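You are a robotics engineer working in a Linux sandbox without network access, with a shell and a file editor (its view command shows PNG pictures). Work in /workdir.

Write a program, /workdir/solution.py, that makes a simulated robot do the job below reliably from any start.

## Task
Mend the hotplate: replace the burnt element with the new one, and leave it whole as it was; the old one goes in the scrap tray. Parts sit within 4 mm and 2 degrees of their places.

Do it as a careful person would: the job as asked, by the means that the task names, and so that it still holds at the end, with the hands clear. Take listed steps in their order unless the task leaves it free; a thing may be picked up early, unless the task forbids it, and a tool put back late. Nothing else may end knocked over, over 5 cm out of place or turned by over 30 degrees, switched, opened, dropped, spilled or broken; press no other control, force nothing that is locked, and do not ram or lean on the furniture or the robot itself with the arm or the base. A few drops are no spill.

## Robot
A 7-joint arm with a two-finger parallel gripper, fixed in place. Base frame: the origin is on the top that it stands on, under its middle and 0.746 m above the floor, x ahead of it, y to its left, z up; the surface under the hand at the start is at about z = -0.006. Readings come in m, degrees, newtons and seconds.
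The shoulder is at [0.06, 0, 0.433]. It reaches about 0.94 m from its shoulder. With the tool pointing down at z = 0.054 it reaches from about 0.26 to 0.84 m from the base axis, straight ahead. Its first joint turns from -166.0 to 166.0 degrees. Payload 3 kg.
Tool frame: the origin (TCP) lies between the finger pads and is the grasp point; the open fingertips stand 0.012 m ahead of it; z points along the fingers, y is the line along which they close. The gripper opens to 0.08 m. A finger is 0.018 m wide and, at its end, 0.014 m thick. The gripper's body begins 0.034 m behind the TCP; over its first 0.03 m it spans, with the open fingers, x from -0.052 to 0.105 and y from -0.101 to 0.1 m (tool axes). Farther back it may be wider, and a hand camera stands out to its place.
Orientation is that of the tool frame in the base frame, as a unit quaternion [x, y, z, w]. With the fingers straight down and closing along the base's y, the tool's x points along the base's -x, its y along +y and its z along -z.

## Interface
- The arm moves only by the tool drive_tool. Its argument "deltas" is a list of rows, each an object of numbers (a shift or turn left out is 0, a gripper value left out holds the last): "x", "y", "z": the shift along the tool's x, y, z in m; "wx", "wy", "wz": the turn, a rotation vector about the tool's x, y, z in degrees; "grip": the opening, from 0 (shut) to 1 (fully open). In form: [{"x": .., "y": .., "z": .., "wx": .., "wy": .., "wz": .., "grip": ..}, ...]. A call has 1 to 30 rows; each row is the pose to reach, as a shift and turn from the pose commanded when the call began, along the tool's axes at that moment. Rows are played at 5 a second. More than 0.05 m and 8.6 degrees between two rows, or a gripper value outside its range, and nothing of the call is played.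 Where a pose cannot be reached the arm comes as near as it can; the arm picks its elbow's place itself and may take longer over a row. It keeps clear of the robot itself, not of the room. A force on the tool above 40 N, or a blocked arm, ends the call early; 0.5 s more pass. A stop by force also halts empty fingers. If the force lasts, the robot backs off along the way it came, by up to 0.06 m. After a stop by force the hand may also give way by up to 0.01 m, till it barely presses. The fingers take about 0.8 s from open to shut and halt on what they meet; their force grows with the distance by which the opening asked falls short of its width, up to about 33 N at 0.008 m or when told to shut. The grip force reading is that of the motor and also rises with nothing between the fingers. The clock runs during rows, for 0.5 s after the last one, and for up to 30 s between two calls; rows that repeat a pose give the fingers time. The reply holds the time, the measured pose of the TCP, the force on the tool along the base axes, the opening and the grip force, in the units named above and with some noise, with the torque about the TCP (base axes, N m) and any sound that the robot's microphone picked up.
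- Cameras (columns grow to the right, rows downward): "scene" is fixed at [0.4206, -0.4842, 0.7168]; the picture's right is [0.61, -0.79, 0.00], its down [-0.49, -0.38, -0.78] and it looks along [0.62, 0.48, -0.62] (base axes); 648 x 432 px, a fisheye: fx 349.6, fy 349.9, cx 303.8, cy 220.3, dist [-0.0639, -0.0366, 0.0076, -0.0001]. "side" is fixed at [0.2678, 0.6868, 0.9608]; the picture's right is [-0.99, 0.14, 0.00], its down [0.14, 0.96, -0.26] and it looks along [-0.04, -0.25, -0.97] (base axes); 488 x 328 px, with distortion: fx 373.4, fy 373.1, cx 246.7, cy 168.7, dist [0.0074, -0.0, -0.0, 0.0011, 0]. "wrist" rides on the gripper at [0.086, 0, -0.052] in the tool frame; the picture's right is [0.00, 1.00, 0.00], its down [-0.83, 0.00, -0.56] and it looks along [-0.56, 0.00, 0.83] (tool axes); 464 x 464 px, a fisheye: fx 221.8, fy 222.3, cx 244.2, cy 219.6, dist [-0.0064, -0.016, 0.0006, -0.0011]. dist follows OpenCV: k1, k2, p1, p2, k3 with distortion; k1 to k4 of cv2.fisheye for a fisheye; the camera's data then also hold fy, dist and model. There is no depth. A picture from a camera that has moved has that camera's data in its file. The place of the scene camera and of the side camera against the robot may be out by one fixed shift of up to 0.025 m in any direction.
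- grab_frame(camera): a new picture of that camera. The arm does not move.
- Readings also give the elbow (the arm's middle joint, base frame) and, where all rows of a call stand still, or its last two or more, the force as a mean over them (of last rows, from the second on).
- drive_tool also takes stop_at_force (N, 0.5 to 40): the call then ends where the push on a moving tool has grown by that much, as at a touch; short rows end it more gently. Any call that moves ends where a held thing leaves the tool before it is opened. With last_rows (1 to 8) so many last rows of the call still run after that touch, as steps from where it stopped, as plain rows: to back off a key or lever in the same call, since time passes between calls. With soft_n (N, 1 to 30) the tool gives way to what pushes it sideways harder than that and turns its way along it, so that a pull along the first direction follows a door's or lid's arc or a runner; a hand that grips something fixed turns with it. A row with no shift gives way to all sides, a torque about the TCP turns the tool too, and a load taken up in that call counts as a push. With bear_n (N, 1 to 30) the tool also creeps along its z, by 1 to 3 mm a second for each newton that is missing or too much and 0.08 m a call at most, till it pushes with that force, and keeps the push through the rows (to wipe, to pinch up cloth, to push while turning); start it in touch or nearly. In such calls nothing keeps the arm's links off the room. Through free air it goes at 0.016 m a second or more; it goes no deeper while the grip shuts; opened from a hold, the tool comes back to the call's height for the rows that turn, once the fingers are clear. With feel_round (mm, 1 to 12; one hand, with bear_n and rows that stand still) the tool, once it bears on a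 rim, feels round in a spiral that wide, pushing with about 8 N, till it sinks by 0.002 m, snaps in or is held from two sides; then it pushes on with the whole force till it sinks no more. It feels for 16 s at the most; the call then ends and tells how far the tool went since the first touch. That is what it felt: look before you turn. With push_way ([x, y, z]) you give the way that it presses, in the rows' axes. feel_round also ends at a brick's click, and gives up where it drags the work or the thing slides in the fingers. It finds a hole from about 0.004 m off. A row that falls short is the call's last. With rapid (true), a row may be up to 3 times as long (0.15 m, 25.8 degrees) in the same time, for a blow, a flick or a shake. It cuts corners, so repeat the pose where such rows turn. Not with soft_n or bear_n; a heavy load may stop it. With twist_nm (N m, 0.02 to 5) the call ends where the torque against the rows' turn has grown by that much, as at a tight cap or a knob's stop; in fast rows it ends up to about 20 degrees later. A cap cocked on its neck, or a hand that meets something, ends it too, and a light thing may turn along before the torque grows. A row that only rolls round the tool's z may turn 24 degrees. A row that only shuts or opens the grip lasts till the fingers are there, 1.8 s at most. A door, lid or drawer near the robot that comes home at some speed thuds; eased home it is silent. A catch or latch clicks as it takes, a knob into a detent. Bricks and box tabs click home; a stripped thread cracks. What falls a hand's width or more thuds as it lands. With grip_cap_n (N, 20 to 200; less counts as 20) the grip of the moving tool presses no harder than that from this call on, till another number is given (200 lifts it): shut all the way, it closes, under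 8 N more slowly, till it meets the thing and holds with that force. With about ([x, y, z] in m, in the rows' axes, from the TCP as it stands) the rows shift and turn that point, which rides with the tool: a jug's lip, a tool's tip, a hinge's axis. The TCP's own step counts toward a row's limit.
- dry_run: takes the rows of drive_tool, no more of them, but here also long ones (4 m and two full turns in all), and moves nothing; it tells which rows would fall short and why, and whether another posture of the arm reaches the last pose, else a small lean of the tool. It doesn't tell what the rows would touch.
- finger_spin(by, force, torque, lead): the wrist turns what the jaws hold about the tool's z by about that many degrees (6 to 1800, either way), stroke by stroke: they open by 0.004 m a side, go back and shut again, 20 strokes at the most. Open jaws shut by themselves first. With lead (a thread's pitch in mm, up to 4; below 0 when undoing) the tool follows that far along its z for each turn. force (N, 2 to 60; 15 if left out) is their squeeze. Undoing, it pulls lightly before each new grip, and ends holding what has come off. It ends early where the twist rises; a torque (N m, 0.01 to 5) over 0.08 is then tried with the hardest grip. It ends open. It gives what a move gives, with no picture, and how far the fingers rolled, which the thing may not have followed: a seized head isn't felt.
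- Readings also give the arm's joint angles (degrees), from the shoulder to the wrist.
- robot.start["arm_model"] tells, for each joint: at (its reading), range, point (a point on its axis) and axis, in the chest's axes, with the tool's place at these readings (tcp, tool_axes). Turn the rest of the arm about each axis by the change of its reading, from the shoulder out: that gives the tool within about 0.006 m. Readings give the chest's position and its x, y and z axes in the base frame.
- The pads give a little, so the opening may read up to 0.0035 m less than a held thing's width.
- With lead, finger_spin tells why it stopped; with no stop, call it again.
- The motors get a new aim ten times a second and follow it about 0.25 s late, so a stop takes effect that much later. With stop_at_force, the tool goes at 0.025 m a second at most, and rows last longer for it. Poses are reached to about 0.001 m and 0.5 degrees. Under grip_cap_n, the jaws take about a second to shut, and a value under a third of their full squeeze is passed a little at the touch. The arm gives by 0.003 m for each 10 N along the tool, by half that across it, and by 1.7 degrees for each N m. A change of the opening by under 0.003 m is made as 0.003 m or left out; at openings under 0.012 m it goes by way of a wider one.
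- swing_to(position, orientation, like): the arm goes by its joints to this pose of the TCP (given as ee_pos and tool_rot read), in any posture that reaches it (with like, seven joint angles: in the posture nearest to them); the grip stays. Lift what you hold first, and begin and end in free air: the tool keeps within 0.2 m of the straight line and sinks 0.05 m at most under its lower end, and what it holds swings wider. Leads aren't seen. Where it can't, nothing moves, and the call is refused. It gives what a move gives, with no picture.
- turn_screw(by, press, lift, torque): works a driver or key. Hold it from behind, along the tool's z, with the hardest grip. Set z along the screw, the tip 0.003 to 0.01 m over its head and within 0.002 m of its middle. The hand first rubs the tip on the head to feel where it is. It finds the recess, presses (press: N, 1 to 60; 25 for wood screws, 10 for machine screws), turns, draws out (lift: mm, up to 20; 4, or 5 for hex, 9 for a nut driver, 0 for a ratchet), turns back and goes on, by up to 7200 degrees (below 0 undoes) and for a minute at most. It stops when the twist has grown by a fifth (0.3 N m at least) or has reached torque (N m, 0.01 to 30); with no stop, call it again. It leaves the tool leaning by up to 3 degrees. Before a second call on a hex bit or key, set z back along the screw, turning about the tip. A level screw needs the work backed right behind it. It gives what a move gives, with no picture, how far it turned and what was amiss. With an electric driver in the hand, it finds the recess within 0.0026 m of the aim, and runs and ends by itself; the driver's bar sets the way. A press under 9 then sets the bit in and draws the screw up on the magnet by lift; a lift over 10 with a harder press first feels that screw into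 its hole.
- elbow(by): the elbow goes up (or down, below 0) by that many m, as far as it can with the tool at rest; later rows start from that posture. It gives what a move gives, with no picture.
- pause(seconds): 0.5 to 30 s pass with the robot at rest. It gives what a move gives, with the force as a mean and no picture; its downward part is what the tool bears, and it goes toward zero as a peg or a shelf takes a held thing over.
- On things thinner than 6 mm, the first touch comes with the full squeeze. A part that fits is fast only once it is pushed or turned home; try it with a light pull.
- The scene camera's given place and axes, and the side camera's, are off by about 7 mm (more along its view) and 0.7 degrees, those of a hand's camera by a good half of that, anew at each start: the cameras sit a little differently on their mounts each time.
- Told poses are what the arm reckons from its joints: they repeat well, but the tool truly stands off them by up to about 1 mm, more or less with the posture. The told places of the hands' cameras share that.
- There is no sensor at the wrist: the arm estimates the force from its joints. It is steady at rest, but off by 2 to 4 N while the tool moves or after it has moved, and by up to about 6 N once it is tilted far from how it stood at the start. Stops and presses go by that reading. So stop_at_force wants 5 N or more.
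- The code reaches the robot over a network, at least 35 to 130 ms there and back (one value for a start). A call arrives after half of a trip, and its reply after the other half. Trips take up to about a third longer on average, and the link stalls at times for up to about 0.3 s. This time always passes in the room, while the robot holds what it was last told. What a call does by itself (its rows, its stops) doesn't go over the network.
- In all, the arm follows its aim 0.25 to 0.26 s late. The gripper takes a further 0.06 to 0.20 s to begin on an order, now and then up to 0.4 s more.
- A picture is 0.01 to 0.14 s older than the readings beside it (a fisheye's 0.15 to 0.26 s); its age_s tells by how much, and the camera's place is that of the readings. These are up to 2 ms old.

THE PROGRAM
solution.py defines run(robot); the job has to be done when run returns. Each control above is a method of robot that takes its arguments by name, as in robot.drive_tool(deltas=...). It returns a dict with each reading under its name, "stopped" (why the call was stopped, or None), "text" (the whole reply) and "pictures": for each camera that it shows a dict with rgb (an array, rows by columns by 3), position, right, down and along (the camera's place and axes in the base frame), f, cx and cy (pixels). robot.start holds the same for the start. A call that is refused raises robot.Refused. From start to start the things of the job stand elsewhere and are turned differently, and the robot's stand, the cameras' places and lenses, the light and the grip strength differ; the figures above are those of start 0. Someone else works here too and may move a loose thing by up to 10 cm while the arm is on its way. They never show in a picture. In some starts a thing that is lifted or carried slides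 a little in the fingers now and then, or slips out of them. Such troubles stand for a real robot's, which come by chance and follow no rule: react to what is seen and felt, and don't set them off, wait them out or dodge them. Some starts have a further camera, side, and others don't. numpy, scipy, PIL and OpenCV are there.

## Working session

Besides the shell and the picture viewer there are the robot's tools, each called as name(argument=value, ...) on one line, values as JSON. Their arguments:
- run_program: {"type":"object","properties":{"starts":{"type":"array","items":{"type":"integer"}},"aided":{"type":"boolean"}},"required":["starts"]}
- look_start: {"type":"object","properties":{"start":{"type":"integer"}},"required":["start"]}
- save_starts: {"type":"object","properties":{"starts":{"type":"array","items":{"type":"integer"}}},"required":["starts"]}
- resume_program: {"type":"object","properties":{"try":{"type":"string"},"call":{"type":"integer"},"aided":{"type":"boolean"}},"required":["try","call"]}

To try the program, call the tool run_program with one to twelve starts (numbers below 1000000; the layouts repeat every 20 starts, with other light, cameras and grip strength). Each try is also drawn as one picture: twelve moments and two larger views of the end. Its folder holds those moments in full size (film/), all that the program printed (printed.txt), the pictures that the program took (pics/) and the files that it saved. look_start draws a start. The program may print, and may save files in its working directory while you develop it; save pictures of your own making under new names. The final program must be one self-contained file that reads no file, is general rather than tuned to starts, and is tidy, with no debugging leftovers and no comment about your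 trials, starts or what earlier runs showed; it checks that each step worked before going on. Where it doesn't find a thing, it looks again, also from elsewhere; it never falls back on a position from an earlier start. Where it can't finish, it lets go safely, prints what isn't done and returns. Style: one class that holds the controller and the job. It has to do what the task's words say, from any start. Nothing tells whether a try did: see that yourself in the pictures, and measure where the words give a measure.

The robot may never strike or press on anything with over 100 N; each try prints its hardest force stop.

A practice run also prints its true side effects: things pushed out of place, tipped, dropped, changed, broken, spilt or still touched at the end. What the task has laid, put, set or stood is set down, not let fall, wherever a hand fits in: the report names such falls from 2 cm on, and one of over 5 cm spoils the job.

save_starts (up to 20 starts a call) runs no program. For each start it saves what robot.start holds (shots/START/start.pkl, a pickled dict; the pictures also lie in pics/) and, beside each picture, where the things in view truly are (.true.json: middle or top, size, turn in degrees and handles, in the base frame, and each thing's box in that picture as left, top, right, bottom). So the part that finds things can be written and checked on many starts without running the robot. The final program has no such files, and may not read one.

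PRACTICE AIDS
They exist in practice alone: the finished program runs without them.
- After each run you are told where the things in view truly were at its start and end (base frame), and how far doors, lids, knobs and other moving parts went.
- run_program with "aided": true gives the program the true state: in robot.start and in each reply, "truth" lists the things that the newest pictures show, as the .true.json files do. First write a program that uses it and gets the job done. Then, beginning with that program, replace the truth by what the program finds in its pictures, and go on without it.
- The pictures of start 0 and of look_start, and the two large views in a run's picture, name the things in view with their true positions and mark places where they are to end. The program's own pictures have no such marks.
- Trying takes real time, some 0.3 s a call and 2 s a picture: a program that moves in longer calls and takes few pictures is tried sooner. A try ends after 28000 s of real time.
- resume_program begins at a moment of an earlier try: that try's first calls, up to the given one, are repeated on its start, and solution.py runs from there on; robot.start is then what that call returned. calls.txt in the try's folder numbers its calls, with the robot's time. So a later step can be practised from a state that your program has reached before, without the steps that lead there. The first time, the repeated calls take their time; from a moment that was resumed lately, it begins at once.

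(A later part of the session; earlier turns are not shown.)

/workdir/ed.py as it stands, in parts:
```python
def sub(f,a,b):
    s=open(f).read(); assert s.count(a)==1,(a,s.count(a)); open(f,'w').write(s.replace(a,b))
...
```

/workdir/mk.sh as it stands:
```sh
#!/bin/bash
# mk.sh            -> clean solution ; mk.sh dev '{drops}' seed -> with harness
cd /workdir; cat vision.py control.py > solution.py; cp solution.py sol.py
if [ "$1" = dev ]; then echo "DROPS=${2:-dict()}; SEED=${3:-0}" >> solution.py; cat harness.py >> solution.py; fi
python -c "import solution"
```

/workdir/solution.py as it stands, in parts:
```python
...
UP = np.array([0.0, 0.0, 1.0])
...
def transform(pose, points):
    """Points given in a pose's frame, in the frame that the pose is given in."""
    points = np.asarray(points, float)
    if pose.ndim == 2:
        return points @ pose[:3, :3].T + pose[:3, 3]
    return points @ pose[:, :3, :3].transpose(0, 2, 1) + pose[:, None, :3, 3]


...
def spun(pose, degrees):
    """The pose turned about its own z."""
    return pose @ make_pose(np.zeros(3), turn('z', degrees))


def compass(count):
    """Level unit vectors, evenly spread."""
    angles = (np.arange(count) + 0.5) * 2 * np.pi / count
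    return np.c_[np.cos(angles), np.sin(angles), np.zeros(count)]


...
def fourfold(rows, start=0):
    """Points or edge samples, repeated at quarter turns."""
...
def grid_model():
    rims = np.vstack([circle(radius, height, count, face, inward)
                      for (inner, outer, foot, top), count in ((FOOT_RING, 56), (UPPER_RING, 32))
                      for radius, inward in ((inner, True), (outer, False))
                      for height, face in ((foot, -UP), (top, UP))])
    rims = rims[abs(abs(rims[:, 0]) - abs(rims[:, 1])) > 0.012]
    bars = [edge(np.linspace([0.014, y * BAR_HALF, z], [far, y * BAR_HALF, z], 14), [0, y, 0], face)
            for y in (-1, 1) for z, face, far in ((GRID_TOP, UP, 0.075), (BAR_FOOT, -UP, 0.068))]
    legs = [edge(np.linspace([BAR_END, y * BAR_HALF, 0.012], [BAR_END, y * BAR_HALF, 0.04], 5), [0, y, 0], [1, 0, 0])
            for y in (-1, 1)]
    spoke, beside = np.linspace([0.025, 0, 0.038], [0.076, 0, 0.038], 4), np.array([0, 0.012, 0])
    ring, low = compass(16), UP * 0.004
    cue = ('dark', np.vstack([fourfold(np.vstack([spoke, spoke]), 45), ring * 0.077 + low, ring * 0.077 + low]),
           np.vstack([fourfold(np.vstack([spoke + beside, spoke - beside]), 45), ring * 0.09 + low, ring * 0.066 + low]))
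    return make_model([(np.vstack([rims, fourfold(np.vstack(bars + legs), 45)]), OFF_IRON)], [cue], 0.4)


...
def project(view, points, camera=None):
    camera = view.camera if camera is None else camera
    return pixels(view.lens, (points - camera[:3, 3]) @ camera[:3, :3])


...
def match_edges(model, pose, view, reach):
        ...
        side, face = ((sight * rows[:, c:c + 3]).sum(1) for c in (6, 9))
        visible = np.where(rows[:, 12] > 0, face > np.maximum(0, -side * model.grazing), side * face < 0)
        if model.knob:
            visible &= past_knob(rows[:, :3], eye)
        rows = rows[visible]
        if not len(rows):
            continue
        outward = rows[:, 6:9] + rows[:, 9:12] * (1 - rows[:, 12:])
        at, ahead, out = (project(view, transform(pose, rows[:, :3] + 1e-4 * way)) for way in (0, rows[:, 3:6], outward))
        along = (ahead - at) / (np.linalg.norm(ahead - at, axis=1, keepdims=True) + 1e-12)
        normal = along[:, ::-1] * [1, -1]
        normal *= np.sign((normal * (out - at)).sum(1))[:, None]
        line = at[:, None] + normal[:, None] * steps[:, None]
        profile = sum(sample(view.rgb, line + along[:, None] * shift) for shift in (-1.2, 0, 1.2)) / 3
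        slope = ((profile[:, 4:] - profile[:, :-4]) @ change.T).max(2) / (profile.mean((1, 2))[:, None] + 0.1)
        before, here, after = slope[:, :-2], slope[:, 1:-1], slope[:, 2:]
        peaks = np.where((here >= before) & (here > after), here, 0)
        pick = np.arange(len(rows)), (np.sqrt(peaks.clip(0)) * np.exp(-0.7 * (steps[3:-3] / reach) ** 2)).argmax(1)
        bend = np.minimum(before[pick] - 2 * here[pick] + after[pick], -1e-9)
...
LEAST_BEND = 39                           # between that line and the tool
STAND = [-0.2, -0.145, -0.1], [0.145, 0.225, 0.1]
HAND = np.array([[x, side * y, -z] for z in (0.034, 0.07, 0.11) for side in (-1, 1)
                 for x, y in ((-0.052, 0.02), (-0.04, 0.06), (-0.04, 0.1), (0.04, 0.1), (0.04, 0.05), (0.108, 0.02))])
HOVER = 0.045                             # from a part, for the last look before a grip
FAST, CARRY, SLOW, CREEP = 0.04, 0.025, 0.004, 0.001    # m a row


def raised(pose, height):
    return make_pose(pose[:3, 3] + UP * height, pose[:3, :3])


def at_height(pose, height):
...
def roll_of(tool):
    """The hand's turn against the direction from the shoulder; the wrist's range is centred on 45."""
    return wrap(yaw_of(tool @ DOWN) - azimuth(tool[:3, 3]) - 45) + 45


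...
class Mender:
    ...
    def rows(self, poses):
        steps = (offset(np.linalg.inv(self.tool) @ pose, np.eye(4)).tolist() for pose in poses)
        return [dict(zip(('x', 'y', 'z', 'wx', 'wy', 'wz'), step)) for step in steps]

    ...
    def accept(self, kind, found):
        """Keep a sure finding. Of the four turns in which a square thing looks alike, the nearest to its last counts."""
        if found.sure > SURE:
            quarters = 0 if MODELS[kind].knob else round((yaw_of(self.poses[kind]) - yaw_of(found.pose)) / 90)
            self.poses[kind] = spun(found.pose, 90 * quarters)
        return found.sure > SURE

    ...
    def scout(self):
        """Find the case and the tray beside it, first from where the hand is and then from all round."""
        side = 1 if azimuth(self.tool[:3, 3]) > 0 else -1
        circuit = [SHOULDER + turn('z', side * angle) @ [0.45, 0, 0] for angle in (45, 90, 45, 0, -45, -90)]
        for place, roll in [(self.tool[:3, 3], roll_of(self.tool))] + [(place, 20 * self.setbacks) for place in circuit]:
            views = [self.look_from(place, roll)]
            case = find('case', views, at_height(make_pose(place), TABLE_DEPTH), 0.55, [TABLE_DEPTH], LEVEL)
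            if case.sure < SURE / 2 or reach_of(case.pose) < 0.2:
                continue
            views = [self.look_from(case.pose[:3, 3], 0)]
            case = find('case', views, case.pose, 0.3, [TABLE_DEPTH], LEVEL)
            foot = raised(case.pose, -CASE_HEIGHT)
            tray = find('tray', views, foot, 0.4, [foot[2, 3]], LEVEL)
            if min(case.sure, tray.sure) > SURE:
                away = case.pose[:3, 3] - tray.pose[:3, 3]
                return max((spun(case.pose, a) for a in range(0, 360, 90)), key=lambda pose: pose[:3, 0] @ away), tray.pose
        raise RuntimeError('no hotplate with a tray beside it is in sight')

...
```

```bash
cd /workdir && cat ed.py && python - <<'E'
from ed import *
sub(V,"""    ring, low = compass(16), UP * 0.004
    cue = ('dark', np.vstack([fourfold(np.vstack([spoke, spoke]), 45), ring * 0.077 + low, ring * 0.077 + low]),
           np.vstack([fourfold(np.vstack([spoke + beside, spoke - beside]), 45), ring * 0.09 + low, ring * 0.066 + low]))
""","""    on_ring, outside, inside = (compass(16) * radius + UP * 0.004 for radius in (0.077, 0.09, 0.066))
    cue = ('dark', np.vstack([fourfold(np.vstack([spoke, spoke]), 45), on_ring, on_ring]),
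           np.vstack([fourfold(np.vstack([spoke + beside, spoke - beside]), 45), outside, inside]))
""")
sub(V,"""        at, ahead, out = (project(view, transform(pose, rows[:, :3] + 1e-4 * way)) for way in (0, rows[:, 3:6], outward))
""","""        at, ahead, out = (project(view, transform(pose, rows[:, :3] + 1e-4 * way))
                          for way in (0, rows[:, 3:6], outward))
""")
sub(C,'''"""Keep a sure finding. Of the four turns in which a square thing looks alike, the nearest to its last counts."""''','''"""Keep a sure finding. Of a square thing's four like turns, the one nearest to its last counts."""''')
sub(C,"""        for place, roll in [(self.tool[:3, 3], roll_of(self.tool))] + [(place, 20 * self.setbacks) for place in circuit]:
""","""        stations = [(self.tool[:3, 3], roll_of(self.tool))] + [(place, 20 * self.setbacks) for place in circuit]
        for place, roll in stations:
""")
sub(C,"""                return max((spun(case.pose, a) for a in range(0, 360, 90)), key=lambda pose: pose[:3, 0] @ away), tray.pose
""","""                turns = [spun(case.pose, angle) for angle in range(0, 360, 90)]
                return max(turns, key=lambda pose: pose[:3, 0] @ away), tray.pose
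""")
sub(C,"""STAND = [-0.2, -0.145, -0.1], [0.145, 0.225, 0.1]
HAND = np.array([[x, side * y, -z] for z in (0.034, 0.07, 0.11) for side in (-1, 1)
                 for x, y in ((-0.052, 0.02), (-0.04, 0.06), (-0.04, 0.1), (0.04, 0.1), (0.04, 0.05), (0.108, 0.02))])
HOVER = 0.045                             # from a part, for the last look before a grip
FAST, CARRY, SLOW, CREEP = 0.04, 0.025, 0.004, 0.001    # m a row
""","""HOVER = 0.045                             # from a part, for the last look before a grip
FAST, CARRY, SLOW, CREEP = 0.04, 0.025, 0.004, 0.001    # m a row

# Opposite corners of the robot's stand, and the outline of the hand and its camera in the tool's frame.
STAND = [-0.2, -0.145, -0.1], [0.145, 0.225, 0.1]
HAND = np.array([[x, side * y, -z] for z in (0.034, 0.07, 0.11) for side in (-1, 1)
                 for x, y in ((-0.052, 0.02), (-0.04, 0.06), (-0.04, 0.1), (0.04, 0.1), (0.04, 0.05), (0.108, 0.02))])
""")
E
./mk.sh && awk 'length>120' solution.py | wc -l && wc -l solution.py
```

```text
def sub(f,a,b):
    s=open(f).read(); assert s.count(a)==1,(a,s.count(a)); open(f,'w').write(s.replace(a,b))
V,C,H='vision.py','control.py','harness.py'
0
1024 solution.py
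```

run_program(starts=[1000,1001,1002,1003,1004,1005,1006,1007,1008,1009,1010,1011], aided=false)

```text
start 1000: the program ran to its end; ended at 312 s after 192 calls; force stops 0; side effects: none; picture: runs/022_start1000/film.png
truly, at the start (base frame, m): pan grid middle [0.303, 0.447, 0.087], turned -95.0 degrees; new element middle [0.309, 0.215, 0.021], turned -81.0 degrees; burnt element middle [0.303, 0.447, 0.079], turned -95.0 degrees; hotplate scrap top [0.315, 0.682, 0.011], turned -95.0 degrees; hotplate leaflet middle [0.563, 0.452, 0.131], turned -95.0 degrees; hotplate case middle [0.298, 0.447, 0.042], turned -95.0 degrees; brown board middle [0.298, 0.447, 0.003], turned -95.0 degrees; gherkin middle [0.78, 0.478, 0.167], turned 75.0 degrees; gherkin middle [0.807, 0.467, 0.169], turned 115.0 degrees; open gherkin jar middle [0.799, 0.486, 0.178], turned -5.0 degrees; gherkin middle [0.791, 0.505, 0.166], turned 35.0 degrees; gherkin middle [0.818, 0.494, 0.164], turned -5.0 degrees
truly, at the end (base frame, m): pan grid middle [0.303, 0.447, 0.087], turned -95.0 degrees; new element middle [0.303, 0.447, 0.079], turned -96.0 degrees; burnt element middle [0.316, 0.681, 0.025], turned -78.0 degrees; hotplate scrap top [0.315, 0.682, 0.011], turned -95.0 degrees; hotplate case middle [0.298, 0.448, 0.042], turned -95.0 degrees; brown board middle [0.298, 0.448, 0.003], turned -95.0 degrees; hotplate leaflet middle [0.563, 0.452, 0.131], turned -95.0 degrees; scrap tray middle [0.315, 0.682, 0.021], turned -95.0 degrees
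The hotplate is mended.

start 1001: the program ran to its end; ended at 370 s after 213 calls; force stops 0; side effects: none; picture: runs/022_start1001/film.png
truly, at the start (base frame, m): pan grid middle [0.468, -0.022, 0.088], turned -147.0 degrees; new element middle [0.279, -0.211, 0.022], turned 146.0 degrees; burnt element middle [0.468, -0.022, 0.08], turned -147.0 degrees; hotplate scrap top [0.66, 0.113, 0.012], turned -147.0 degrees; scrap tray middle [0.66, 0.113, 0.022], turned -147.0 degrees; hotplate case middle [0.465, -0.018, 0.043], turned -147.0 degrees; brown board middle [0.465, -0.018, 0.004], turned -147.0 degrees
truly, at the end (base frame, m): pan grid middle [0.467, -0.023, 0.088], turned -147.0 degrees; new element middle [0.468, -0.022, 0.08], turned -147.0 degrees; burnt element middle [0.661, 0.113, 0.026], turned -108.0 degrees; hotplate scrap top [0.66, 0.113, 0.012], turned -147.0 degrees; hotplate case middle [0.465, -0.018, 0.043], turned -147.0 degrees; brown board middle [0.465, -0.018, 0.004], turned -147.0 degrees; hotplate leaflet middle [0.601, -0.254, 0.132], turned -147.0 degrees; scrap tray middle [0.66, 0.113, 0.022], turned -147.0 degrees
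Trying to take the grid off: the grid slipped out of the fingers
The hotplate is mended.

start 1002: the program ran to its end; ended at 415 s after 248 calls; force stops 0; side effects: none; picture: runs/022_start1002/film.png
truly, at the start (base frame, m): pan grid middle [0.382, 0.332, 0.082], turned 5.0 degrees; new element middle [0.647, 0.306, 0.016], turned -87.0 degrees; burnt element middle [0.382, 0.332, 0.075], turned 5.0 degrees; hotplate scrap top [0.149, 0.299, 0.007], turned 5.0 degrees; scrap tray middle [0.149, 0.299, 0.017], turned 5.0 degrees; hotplate leaflet middle [0.342, 0.586, 0.127], turned 5.0 degrees; hotplate case middle [0.383, 0.326, 0.037], turned 5.0 degrees; brown board middle [0.383, 0.327, -0.002], turned 5.0 degrees
truly, at the end (base frame, m): pan grid middle [0.382, 0.331, 0.082], turned 6.0 degrees; new element middle [0.382, 0.332, 0.075], turned 5.0 degrees; burnt element middle [0.15, 0.301, 0.02], turned 153.0 degrees; hotplate scrap top [0.149, 0.3, 0.007], turned 5.0 degrees; hotplate case middle [0.383, 0.326, 0.037], turned 5.0 degrees; brown board middle [0.383, 0.327, -0.002], turned 5.0 degrees; hotplate leaflet middle [0.342, 0.586, 0.127], turned 5.0 degrees; scrap tray middle [0.149, 0.3, 0.017], turned 5.0 degrees
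Trying to take the grid off: the grid slipped out of the fingers
Trying to put the burnt element in the tray: the burnt element slipped out of the fingers
Trying to put the grid back: the grid has moved
The hotplate is mended.

start 1003: the program ran to its end; ended at 322 s after 183 calls; force stops 0; side effects: none; picture: runs/022_start1003/film.png
truly, at the start (base frame, m): pan grid middle [0.284, 0.449, 0.084], turned -92.0 degrees; new element middle [0.296, 0.213, 0.018], turned -7.0 degrees; burnt element middle [0.284, 0.449, 0.076], turned -92.0 degrees; hotplate scrap top [0.283, 0.684, 0.008], turned -92.0 degrees; hotplate case middle [0.279, 0.449, 0.039], turned -92.0 degrees; brown board middle [0.279, 0.449, 0.0], turned -92.0 degrees; scrap tray middle [0.283, 0.684, 0.018], turned -92.0 degrees
truly, at the end (base frame, m): pan grid middle [0.284, 0.449, 0.084], turned -92.0 degrees; new element middle [0.284, 0.449, 0.076], turned -93.0 degrees; burnt element middle [0.284, 0.685, 0.022], turned -62.0 degrees; hotplate scrap top [0.283, 0.684, 0.008], turned -92.0 degrees; hotplate case middle [0.279, 0.449, 0.039], turned -92.0 degrees; brown board middle [0.279, 0.449, 0.0], turned -92.0 degrees; hotplate leaflet middle [0.545, 0.477, 0.128], turned -92.0 degrees; scrap tray middle [0.283, 0.684, 0.018], turned -92.0 degrees
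Trying to take the grid off: the grid slipped out of the fingers
The hotplate is mended.

start 1004: the program ran to its end; ended at 355 s after 210 calls; force stops 0; side effects: none; picture: runs/022_start1004/film.png
truly, at the start (base frame, m): pan grid middle [0.547, 0.102, 0.086], turned -137.0 degrees; new element middle [0.401, -0.099, 0.02], turned 84.0 degrees; burnt element middle [0.547, 0.102, 0.078], turned -137.0 degrees; hotplate scrap top [0.711, 0.27, 0.011], turned -137.0 degrees; hotplate case middle [0.543, 0.106, 0.041], turned -137.0 degrees; brown board middle [0.543, 0.106, 0.002], turned -137.0 degrees; scrap tray middle [0.711, 0.27, 0.021], turned -137.0 degrees; hotplate leaflet middle [0.676, -0.137, 0.13], turned -137.0 degrees
truly, at the end (base frame, m): pan grid middle [0.546, 0.102, 0.086], turned -137.0 degrees; new element middle [0.547, 0.102, 0.078], turned -136.0 degrees; burnt element middle [0.712, 0.27, 0.024], turned -138.0 degrees; hotplate scrap top [0.712, 0.27, 0.011], turned -137.0 degrees; hotplate case middle [0.543, 0.106, 0.041], turned -137.0 degrees; brown board middle [0.543, 0.106, 0.002], turned -137.0 degrees; hotplate leaflet middle [0.676, -0.137, 0.13], turned -137.0 degrees; scrap tray middle [0.712, 0.27, 0.021], turned -137.0 degrees
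Trying to fit the new element: the new element slipped out of the fingers
The hotplate is mended.

start 1005: the program ran to its end; ended at 318 s after 190 calls; force stops 0; side effects: none; picture: runs/022_start1005/film.png
truly, at the start (base frame, m): pan grid middle [0.383, -0.364, 0.08], turned 166.0 degrees; new element middle [0.103, -0.285, 0.014], turned -102.0 degrees; burnt element middle [0.383, -0.364, 0.073], turned 166.0 degrees; hotplate scrap top [0.613, -0.413, 0.005], turned 166.0 degrees; hotplate case middle [0.384, -0.359, 0.035], turned 166.0 degrees; hotplate leaflet middle [0.32, -0.611, 0.125], turned 166.0 degrees; brown board middle [0.384, -0.36, -0.004], turned 166.0 degrees; scrap tray middle [0.613, -0.413, 0.015], turned 166.0 degrees
truly, at the end (base frame, m): pan grid middle [0.382, -0.365, 0.08], turned 166.0 degrees; new element middle [0.383, -0.365, 0.073], turned 165.0 degrees; burnt element middle [0.613, -0.414, 0.018], turned -145.0 degrees; hotplate scrap top [0.613, -0.413, 0.005], turned 166.0 degrees; hotplate case middle [0.384, -0.359, 0.035], turned 166.0 degrees; brown board middle [0.384, -0.36, -0.004], turned 166.0 degrees; hotplate leaflet middle [0.32, -0.611, 0.125], turned 166.0 degrees; scrap tray middle [0.613, -0.413, 0.015], turned 166.0 degrees
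The hotplate is mended.

start 1006: the program ran to its end; ended at 335 s after 199 calls; force stops 0; side effects: none; picture: runs/022_start1006/film.png
truly, at the start (base frame, m): pan grid middle [0.501, 0.083, 0.087], turned -140.0 degrees; new element middle [0.327, -0.136, 0.021], turned 3.0 degrees; burnt element middle [0.501, 0.083, 0.079], turned -140.0 degrees; hotplate scrap top [0.675, 0.242, 0.012], turned -140.0 degrees; hotplate case middle [0.498, 0.087, 0.042], turned -140.0 degrees; brown board middle [0.498, 0.087, 0.003], turned -140.0 degrees; scrap tray middle [0.675, 0.242, 0.022], turned -140.0 degrees
truly, at the end (base frame, m): pan grid middle [0.502, 0.082, 0.087], turned -140.0 degrees; new element middle [0.502, 0.083, 0.079], turned -142.0 degrees; burnt element middle [0.677, 0.241, 0.025], turned -121.0 degrees; hotplate scrap top [0.675, 0.242, 0.012], turned -140.0 degrees; hotplate case middle [0.498, 0.087, 0.042], turned -140.0 degrees; brown board middle [0.498, 0.087, 0.003], turned -140.0 degrees; hotplate leaflet middle [0.665, -0.112, 0.131], turned -140.0 degrees; scrap tray middle [0.675, 0.242, 0.022], turned -140.0 degrees
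The hotplate is mended.

start 1007: the program ran to its end; ended at 325 s after 194 calls; force stops 0; side effects: none; picture: runs/022_start1007/film.png
truly, at the start (base frame, m): pan grid middle [0.202, 0.439, 0.082], turned -129.0 degrees; new element middle [-0.005, 0.361, 0.016], turned -136.0 degrees; burnt element middle [0.202, 0.439, 0.074], turned -129.0 degrees; hotplate scrap top [0.343, 0.627, 0.007], turned -129.0 degrees; hotplate case middle [0.198, 0.442, 0.037], turned -129.0 degrees; brown board middle [0.198, 0.442, -0.002], turned -129.0 degrees
truly, at the end (base frame, m): pan grid middle [0.202, 0.439, 0.082], turned -129.0 degrees; new element middle [0.202, 0.439, 0.074], turned -128.0 degrees; burnt element middle [0.343, 0.628, 0.02], turned -141.0 degrees; hotplate scrap top [0.343, 0.627, 0.007], turned -129.0 degrees; hotplate case middle [0.198, 0.442, 0.037], turned -129.0 degrees; brown board middle [0.198, 0.442, -0.002], turned -129.0 degrees; hotplate leaflet middle [0.4, 0.278, 0.126], turned -129.0 degrees; scrap tray middle [0.343, 0.627, 0.017], turned -129.0 degrees
The hotplate is mended.

start 1008: the program ran to its end; ended at 292 s after 201 calls; force stops 0; side effects: none; picture: runs/022_start1008/film.png
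truly, at the start (base frame, m): pan grid middle [0.243, 0.457, 0.08], turned -88.0 degrees; new element middle [0.326, 0.235, 0.014], turned -97.0 degrees; burnt element middle [0.243, 0.457, 0.072], turned -88.0 degrees; hotplate scrap top [0.227, 0.691, 0.005], turned -88.0 degrees; hotplate case middle [0.238, 0.456, 0.035], turned -88.0 degrees; hotplate leaflet middle [0.505, 0.446, 0.124], turned -89.0 degrees; brown board middle [0.238, 0.456, -0.004], turned -88.0 degrees
truly, at the end (base frame, m): pan grid middle [-0.016, 0.449, 0.013], turned -49.0 degrees; new element middle [0.243, 0.457, 0.072], turned -90.0 degrees; burnt element middle [0.227, 0.692, 0.018], turned -39.0 degrees; hotplate scrap top [0.227, 0.691, 0.005], turned -88.0 degrees; hotplate case middle [0.238, 0.457, 0.035], turned -88.0 degrees; brown board middle [0.238, 0.457, -0.004], turned -88.0 degrees; scrap tray middle [0.227, 0.691, 0.015], turned -88.0 degrees
Trying to put the grid back: the arm fell short
Trying to put the grid back: the arm fell short
Trying to put the grid back: the arm fell short
Trying to put the grid back: the arm fell short
Trying to put the grid back: the arm fell short
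Trying to put the grid back: the arm fell short
Trying to put the grid back: the arm fell short
Trying to put the grid back: the arm fell short
Trying to put the grid back: the arm fell short
Trying to put the grid back: the arm fell short
Trying to clear the hand: the arm fell short
Trying to clear the hand: the arm fell short
Trying to clear the hand: the arm fell short
Trying to clear the hand: the arm fell short
Trying to clear the hand: the arm fell short
Trying to clear the hand: the arm fell short
Trying to clear the hand: the arm fell short
Trying to clear the hand: the arm fell short
Trying to clear the hand: the arm fell short
Trying to clear the hand: the arm fell short
Not done: put the grid back

start 1009: the program ran to its end; ended at 583 s after 326 calls; force stops 0; side effects: none; picture: runs/022_start1009/film.png
truly, at the start (base frame, m): pan grid middle [0.389, 0.295, 0.081], turned 6.0 degrees; new element middle [0.676, 0.374, 0.015], turned -161.0 degrees; burnt element middle [0.389, 0.295, 0.073], turned 6.0 degrees; hotplate scrap top [0.156, 0.262, 0.006], turned 6.0 degrees; hotplate leaflet middle [0.355, 0.553, 0.125], turned 4.0 degrees; scrap tray middle [0.156, 0.262, 0.016], turned 6.0 degrees; hotplate case middle [0.389, 0.289, 0.036], turned 6.0 degrees; brown board middle [0.389, 0.29, -0.003], turned 6.0 degrees; gherkin middle [0.267, 0.757, 0.162], turned 176.0 degrees; gherkin middle [0.238, 0.762, 0.16], turned 136.0 degrees; open gherkin jar middle [0.256, 0.774, 0.172], turned 96.0 degrees; gherkin middle [0.273, 0.786, 0.163], turned -144.0 degrees; gherkin middle [0.244, 0.791, 0.159], turned 96.0 degrees
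truly, at the end (base frame, m): pan grid middle [0.389, 0.294, 0.081], turned 6.0 degrees; new element middle [0.389, 0.295, 0.073], turned 5.0 degrees; burnt element middle [0.157, 0.273, 0.019], turned 3.0 degrees; hotplate scrap top [0.158, 0.271, 0.006], turned 6.0 degrees; hotplate case middle [0.39, 0.289, 0.036], turned 6.0 degrees; brown board middle [0.389, 0.29, -0.003], turned 6.0 degrees; hotplate leaflet middle [0.355, 0.553, 0.125], turned 4.0 degrees; scrap tray middle [0.158, 0.271, 0.016], turned 6.0 degrees
Trying to take the grid off: the grid slipped out of the fingers
Trying to put the burnt element in the tray: the arm fell short
Trying to put the burnt element in the tray: the burnt element slipped out of the fingers
Trying to put the burnt element in the tray: stopped in row 1: the held thing left the tool; the commanded pose is now the measured one
Trying to put the burnt element in the tray: the burnt element does not go down
The hotplate is mended.

start 1010: the program ran to its end; ended at 306 s after 186 calls; force stops 0; side effects: none; picture: runs/022_start1010/film.png
truly, at the start (base frame, m): pan grid middle [0.363, -0.343, 0.087], turned 169.0 degrees; new element middle [0.18, -0.235, 0.021], turned -117.0 degrees; burnt element middle [0.363, -0.343, 0.079], turned 169.0 degrees; hotplate scrap top [0.596, -0.376, 0.012], turned 169.0 degrees; hotplate case middle [0.364, -0.337, 0.042], turned 169.0 degrees; scrap tray middle [0.596, -0.376, 0.022], turned 169.0 degrees; brown board middle [0.364, -0.338, 0.003], turned 169.0 degrees
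truly, at the end (base frame, m): pan grid middle [0.363, -0.343, 0.087], turned 169.0 degrees; new element middle [0.363, -0.343, 0.079], turned 170.0 degrees; burnt element middle [0.597, -0.377, 0.025], turned -161.0 degrees; hotplate scrap top [0.596, -0.376, 0.012], turned 169.0 degrees; hotplate case middle [0.364, -0.337, 0.042], turned 169.0 degrees; brown board middle [0.364, -0.338, 0.003], turned 169.0 degrees; hotplate leaflet middle [0.347, -0.605, 0.131], turned 168.0 degrees; scrap tray middle [0.596, -0.376, 0.022], turned 169.0 degrees
The hotplate is mended.

start 1011: the program ran to its end; ended at 318 s after 197 calls; force stops 0; side effects: none; picture: runs/022_start1011/film.png
truly, at the start (base frame, m): pan grid middle [0.533, 0.132, 0.08], turned -136.0 degrees; new element middle [0.341, -0.043, 0.014], turned -123.0 degrees; burnt element middle [0.533, 0.132, 0.072], turned -136.0 degrees; hotplate scrap top [0.695, 0.303, 0.004], turned -136.0 degrees; hotplate case middle [0.529, 0.136, 0.035], turned -136.0 degrees; brown board middle [0.53, 0.136, -0.004], turned -136.0 degrees; scrap tray middle [0.695, 0.303, 0.014], turned -136.0 degrees
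truly, at the end (base frame, m): pan grid middle [0.533, 0.132, 0.08], turned -136.0 degrees; new element middle [0.533, 0.133, 0.072], turned -137.0 degrees; burnt element middle [0.696, 0.302, 0.018], turned -116.0 degrees; hotplate scrap top [0.695, 0.303, 0.004], turned -136.0 degrees; hotplate case middle [0.529, 0.136, 0.035], turned -136.0 degrees; brown board middle [0.53, 0.136, -0.004], turned -136.0 degrees; hotplate leaflet middle [0.716, -0.051, 0.124], turned -134.0 degrees; scrap tray middle [0.695, 0.303, 0.014], turned -136.0 degrees
The hotplate is mended.
```

View /workdir/runs/022_start1008/film.png

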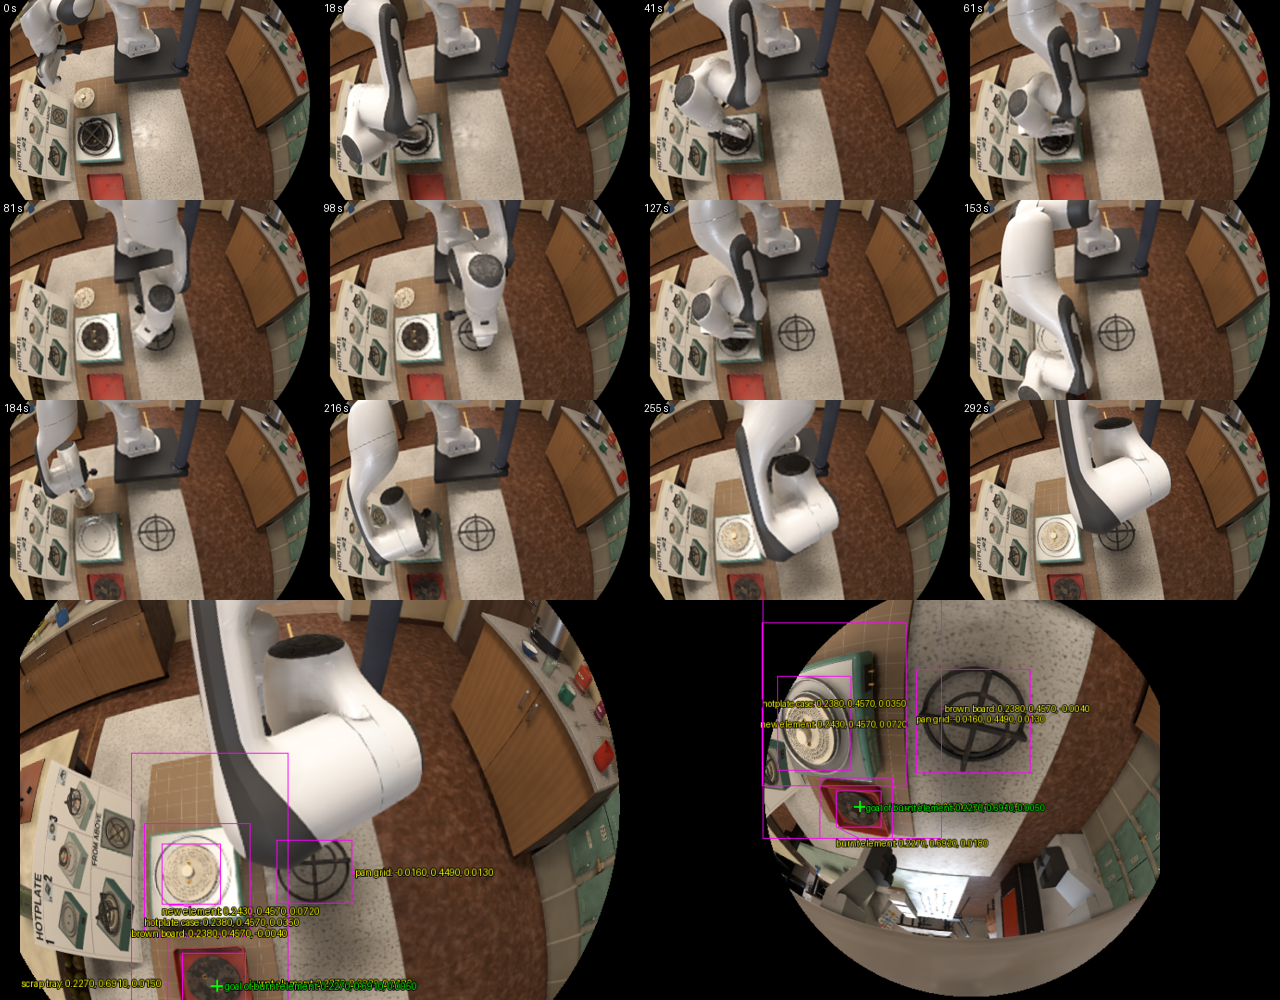

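```bash
cd /workdir && ls runs/022_start1008 && tail -n 50 runs/022_start1008/calls.txt | cut -c1-260; cat harness.py
```

```text
calls.txt
film
film.png
pics
printed.txt
solution.py
151 243.3 s grab_frame
152 249.4 s drive_tool
153 250.3 s drive_tool
154 251.1 s drive_tool
155 252.1 s drive_tool
156 252.8 s drive_tool
157 253.8 s drive_tool
158 254.6 s drive_tool
159 255.3 s drive_tool
160 256.3 s drive_tool
161 257.0 s drive_tool
162 258.0 s drive_tool
163 258.7 s drive_tool
164 259.7 s drive_tool
165 260.5 s drive_tool
166 261.4 s drive_tool
167 262.2 s drive_tool
168 263.2 s drive_tool
169 263.9 s drive_tool
170 264.9 s drive_tool
171 265.6 s drive_tool
172 266.6 s drive_tool
173 267.4 s drive_tool
174 268.3 s drive_tool
175 269.3 s drive_tool
176 270.1 s drive_tool
177 271.0 s drive_tool
178 272.0 s drive_tool
179 272.7 s drive_tool
180 273.7 s drive_tool
181 274.6 s drive_tool
182 275.4 s drive_tool
183 276.4 s drive_tool
184 277.3 s drive_tool
185 278.1 s drive_tool
186 279.1 s drive_tool
187 280.0 s drive_tool
188 280.8 s drive_tool
189 281.7 s drive_tool
190 282.7 s drive_tool
191 283.4 s drive_tool
192 284.4 s drive_tool
193 285.4 s drive_tool
194 286.1 s drive_tool
195 287.1 s drive_tool
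196 288.1 s drive_tool
197 288.8 s drive_tool
198 289.8 s drive_tool
199 290.7 s drive_tool
200 291.5 s drive_tool


# ===== development harness
import sys as _sys, pickle as _pk, traceback as _tb
np.set_printoptions(precision=1,suppress=True,linewidth=200)
_N={'case':'hotplate case','grid':'pan grid','tray':'scrap tray'}
def _tp(T,k):
    t=T[_N.get(k,k)]; R=turn('z',t['yaw']); c=np.array(t['centre'])
    return make_pose(c+{'case':R@[0,.0055,.0235]}.get(k,0),R),t['tilt']
class Dev(Mender):
    def __init__(s,robot):
        s.T={}; s.n=0; s.drops=dict(DROPS); g=robot.grab_frame
        s.rnd=np.random.default_rng(int(robot.start['pictures']['wrist']['rgb'].sum())+SEED)
        class R:
            def __getattr__(_,k): return getattr(robot,k)
            def dry_run(_,**k): r=robot.dry_run(**k); _D[0]=r['text']; return r
            def grab_frame(_,**k): r=g(**k); s.tru(r); return r
        super().__init__(R())
    def tru(s,r):
        for t in r.get('truth') or []: s.T[t['name']]=t
    def note(s,r):
        s.tru(r)
        if r.get('heard'): print('  HEARD',r['t'],r['heard'],r['contact_force'])
        if r['stopped']: print('  STOP',r['t'],r['stopped'][:75],r['ee_pos'])
        super().note(r)
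    def err(s,k,p):
        if _N.get(k,k) not in s.T: return (p[:3,3]*1e3,round(yaw_of(p),1),round(tilt_of(p),1))
        t,tilt=_tp(s.T,k); c=transform(p,UP*{'case':0,'grid':.0215,'tray':.014}.get(k,.0135))
        return f"err {(c-t[:3,3])*1e3} yaw {wrap(yaw_of(p)-yaw_of(t),{'n':360,'b':180,'t':90}.get(k[0],360)):.1f} tilt {tilt_of(p):.1f}/{tilt}"
    def look(s):
        s.n+=1
        try: return super().look()
        finally:
            _pk.dump(dict(pictures={'wrist':_L[0]},T=dict(s.T),tool=s.tool,width=s.reply['width'],mount=s.mount,poses=dict(s.poses),held=s.held),open(f'v{s.n}.pkl','wb'))
            print('look',s.n,'t',s.reply['t'],'roll',round(roll_of(s.tool)),'j35',round(s.reply['joint angles'][2]),round(s.reply['joint angles'][4]),s.held or '',s.err(s.held,s.poses[s.held])+f' sure {_S[0]:.2f}' if s.held and s.T else '')
    def accept(s,k,f):
        ok=super().accept(k,f); print('  accept',k,ok,round(f.sure,2),s.err(k,s.poses[k] if ok else f.pose)); return ok
    def bear(s,d):
        f=super().bear(d); print('  bear',round(d*1e3,1),s.reply['contact_force'],'z',round((s.tool[2,3]-s.top)*1e3,1)); return f
    def untwist(s):
        j=s.reply['joint angles']; super().untwist(); print('  UNTWIST',j,s.reply['joint angles'],s.held)
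    def go(s,g,step=None):
        try: super().go(g,step)
        except RuntimeError: print('  go failed',g[:3,3]*1e3,s.reply['ee_pos'],s.reply['joint angles'],s.reply.get('fell short')); raise
    def can_approach(s,g):
        ok=super().can_approach(g); print('  approach',ok,round(roll_of(g)),round(tilt_of(g@DOWN)),_D[0][:90]); return ok
    def choose_grip(s,k,site):
        t=__import__('time').time(); g=super().choose_grip(k,site); print('  grip lean',round(tilt_of(g@DOWN)),round(__import__('time').time()-t,1),'s'); return g
    def placings(s,k,site):
        b=DROPS.get('bias') if (k,site)==('new element','case') else None
        return [(p if b is None else nudged(p,np.array(b,float)),c) for p,c in super().placings(k,site)]
    def survey(s):
        super().survey(); print('survey',s.err('case',s.poses['case']),offset(s.mount,np.eye(4))*[1e3,1e3,1e3,10,10,10],len(s.spots))
    def set_grip(s,o):
        super().set_grip(o)
        if o==0: print('  shut',s.reply['width'],s.reply['contact_force'],'clear',round(s.clearance(s.tool),3),s.reply['joint angles'])
    def travel(s,goal):
        k=s.held
        if k and s.drops.get(k) and apart(goal,s.tool)>.12 and s.rnd.random()<s.drops[k]:
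            s.drops[k]=0; s.rise(); P=path(s.tool,at_height(goal,s.safe_height()),CARRY)[:30]; i=int(s.rnd.integers(len(P)))
            rows=[dict(zip(('x','y','z','wx','wy','wz'),offset(np.linalg.inv(s.tool)@p,np.eye(4)).tolist()),**({'grip':.5} if j>=i else {})) for j,p in enumerate(P[:i+4])]
            print('FORCED DROP',k,i,len(P)); s.robot.drive_tool(deltas=rows); s.note(s.robot.drive_tool(deltas=[{'grip':0}]*3))
        super().travel(goal)
_mv,_bf=make_view,best_fit; _L=[0]; _D=[0]; _S=[0]
def make_view(p,*a): _L[0]=p; return _mv(p,*a)
def best_fit(*a): f=_bf(*a); _S[0]=f.sure; return f
def run(robot):
    out=_sys.stdout; _sys.stdout=open('log.txt','w',buffering=1); d=Dev(robot)
    try: d.run()
    except Exception: _tb.print_exc(file=_sys.stdout)
    finally: _sys.stdout.close(); _sys.stdout=out
    L=open('log.txt').read().splitlines(); print('\n'.join(f'{k} x{len(list(g))}' for k,g in __import__('itertools').groupby(l[:130] for l in L if l.startswith(('Try','FORCED')) or l is L[-1])))
```

```bash
cd /workdir && sed -n 125,153p runs/022_start1008/calls.txt | tr '\n' ';'; ./mk.sh dev
```

```text
125 204.7 s grab_frame;126 206.3 s drive_tool;127 207.3 s pause;128 207.4 s grab_frame;129 211.8 s drive_tool;130 213.3 s drive_tool;131 214.9 s drive_tool;132 216.5 s drive_tool;133 218.0 s drive_tool;134 219.6 s drive_tool;135 221.2 s drive_tool;136 222.7 s drive_tool;137 224.3 s drive_tool;138 225.8 s drive_tool;139 227.4 s drive_tool;140 229.0 s drive_tool;141 232.1 s drive_tool;142 233.3 s drive_tool;143 234.8 s drive_tool;144 236.0 s drive_tool;145 237.3 s drive_tool;146 238.5 s drive_tool;147 239.6 s pause;148 239.6 s grab_frame;149 242.2 s drive_tool;150 243.3 s pause;151 243.3 s grab_frame;152 249.4 s drive_tool;153 250.3 s drive_tool;
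```

run_program(starts=[1008,1009], aided=true)

```text
start 1008: the program ran to its end; ended at 310 s after 191 calls; force stops 0; side effects: none; picture: runs/023_start1008/film.png
truly, at the start (base frame, m): pan grid middle [0.243, 0.457, 0.08], turned -88.0 degrees; new element middle [0.326, 0.235, 0.014], turned -97.0 degrees; burnt element middle [0.243, 0.457, 0.072], turned -88.0 degrees; hotplate scrap top [0.227, 0.691, 0.005], turned -88.0 degrees; hotplate case middle [0.238, 0.456, 0.035], turned -88.0 degrees; hotplate leaflet middle [0.505, 0.446, 0.124], turned -89.0 degrees; brown board middle [0.238, 0.456, -0.004], turned -88.0 degrees
truly, at the end (base frame, m): pan grid middle [0.243, 0.456, 0.08], turned -88.0 degrees; new element middle [0.243, 0.457, 0.072], turned -90.0 degrees; burnt element middle [0.227, 0.692, 0.018], turned -39.0 degrees; hotplate scrap top [0.227, 0.691, 0.005], turned -88.0 degrees; hotplate case middle [0.238, 0.457, 0.035], turned -88.0 degrees; brown board middle [0.238, 0.457, -0.004], turned -88.0 degrees; hotplate leaflet middle [0.505, 0.446, 0.124], turned -89.0 degrees; scrap tray middle [0.227, 0.691, 0.015], turned -88.0 degrees
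The hotplate is mended. x1

start 1009: the program ran to its end; ended at 960 s after 537 calls; force stops 2, the hardest at 40 N; side effects: hotplate case was pushed out of place; picture: runs/023_start1009/film.png
truly, at the start (base frame, m): pan grid middle [0.389, 0.295, 0.081], turned 6.0 degrees; new element middle [0.676, 0.374, 0.015], turned -161.0 degrees; burnt element middle [0.389, 0.295, 0.073], turned 6.0 degrees; hotplate scrap top [0.156, 0.262, 0.006], turned 6.0 degrees; hotplate leaflet middle [0.355, 0.553, 0.125], turned 4.0 degrees; scrap tray middle [0.156, 0.262, 0.016], turned 6.0 degrees; hotplate case middle [0.389, 0.289, 0.036], turned 6.0 degrees; brown board middle [0.389, 0.29, -0.003], turned 6.0 degrees; gherkin middle [0.267, 0.757, 0.162], turned 176.0 degrees; gherkin middle [0.238, 0.762, 0.16], turned 136.0 degrees; open gherkin jar middle [0.256, 0.774, 0.172], turned 96.0 degrees; gherkin middle [0.273, 0.786, 0.163], turned -144.0 degrees; gherkin middle [0.244, 0.791, 0.159], turned 96.0 degrees
truly, at the end (base frame, m): pan grid middle [0.486, 0.3, 0.081], turned 50.0 degrees; new element middle [0.486, 0.301, 0.073], turned 49.0 degrees; burnt element middle [0.164, 0.259, 0.019], turned -39.0 degrees; hotplate scrap top [0.158, 0.263, 0.006], turned 6.0 degrees; hotplate case middle [0.49, 0.297, 0.036], turned 50.0 degrees; brown board middle [0.39, 0.29, -0.003], turned 6.0 degrees; hotplate leaflet middle [0.355, 0.553, 0.125], turned 4.0 degrees; scrap tray middle [0.158, 0.263, 0.016], turned 6.0 degrees
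Trying to take the grid off: the grid slipped out of the fingers x1
Trying to put the burnt element in the tray: the burnt element does not go down x2
Trying to put the burnt element in the tray: the burnt element slipped out of the fingers x1
Trying to put the burnt element in the tray: the burnt element does not go down x1
Trying to put the burnt element in the tray: the burnt element slipped out of the fingers x1
Trying to put the burnt element in the tray: the burnt element does not go down x3
Trying to put the burnt element in the tray: the arm fell short x1
The hotplate is mended. x1
```

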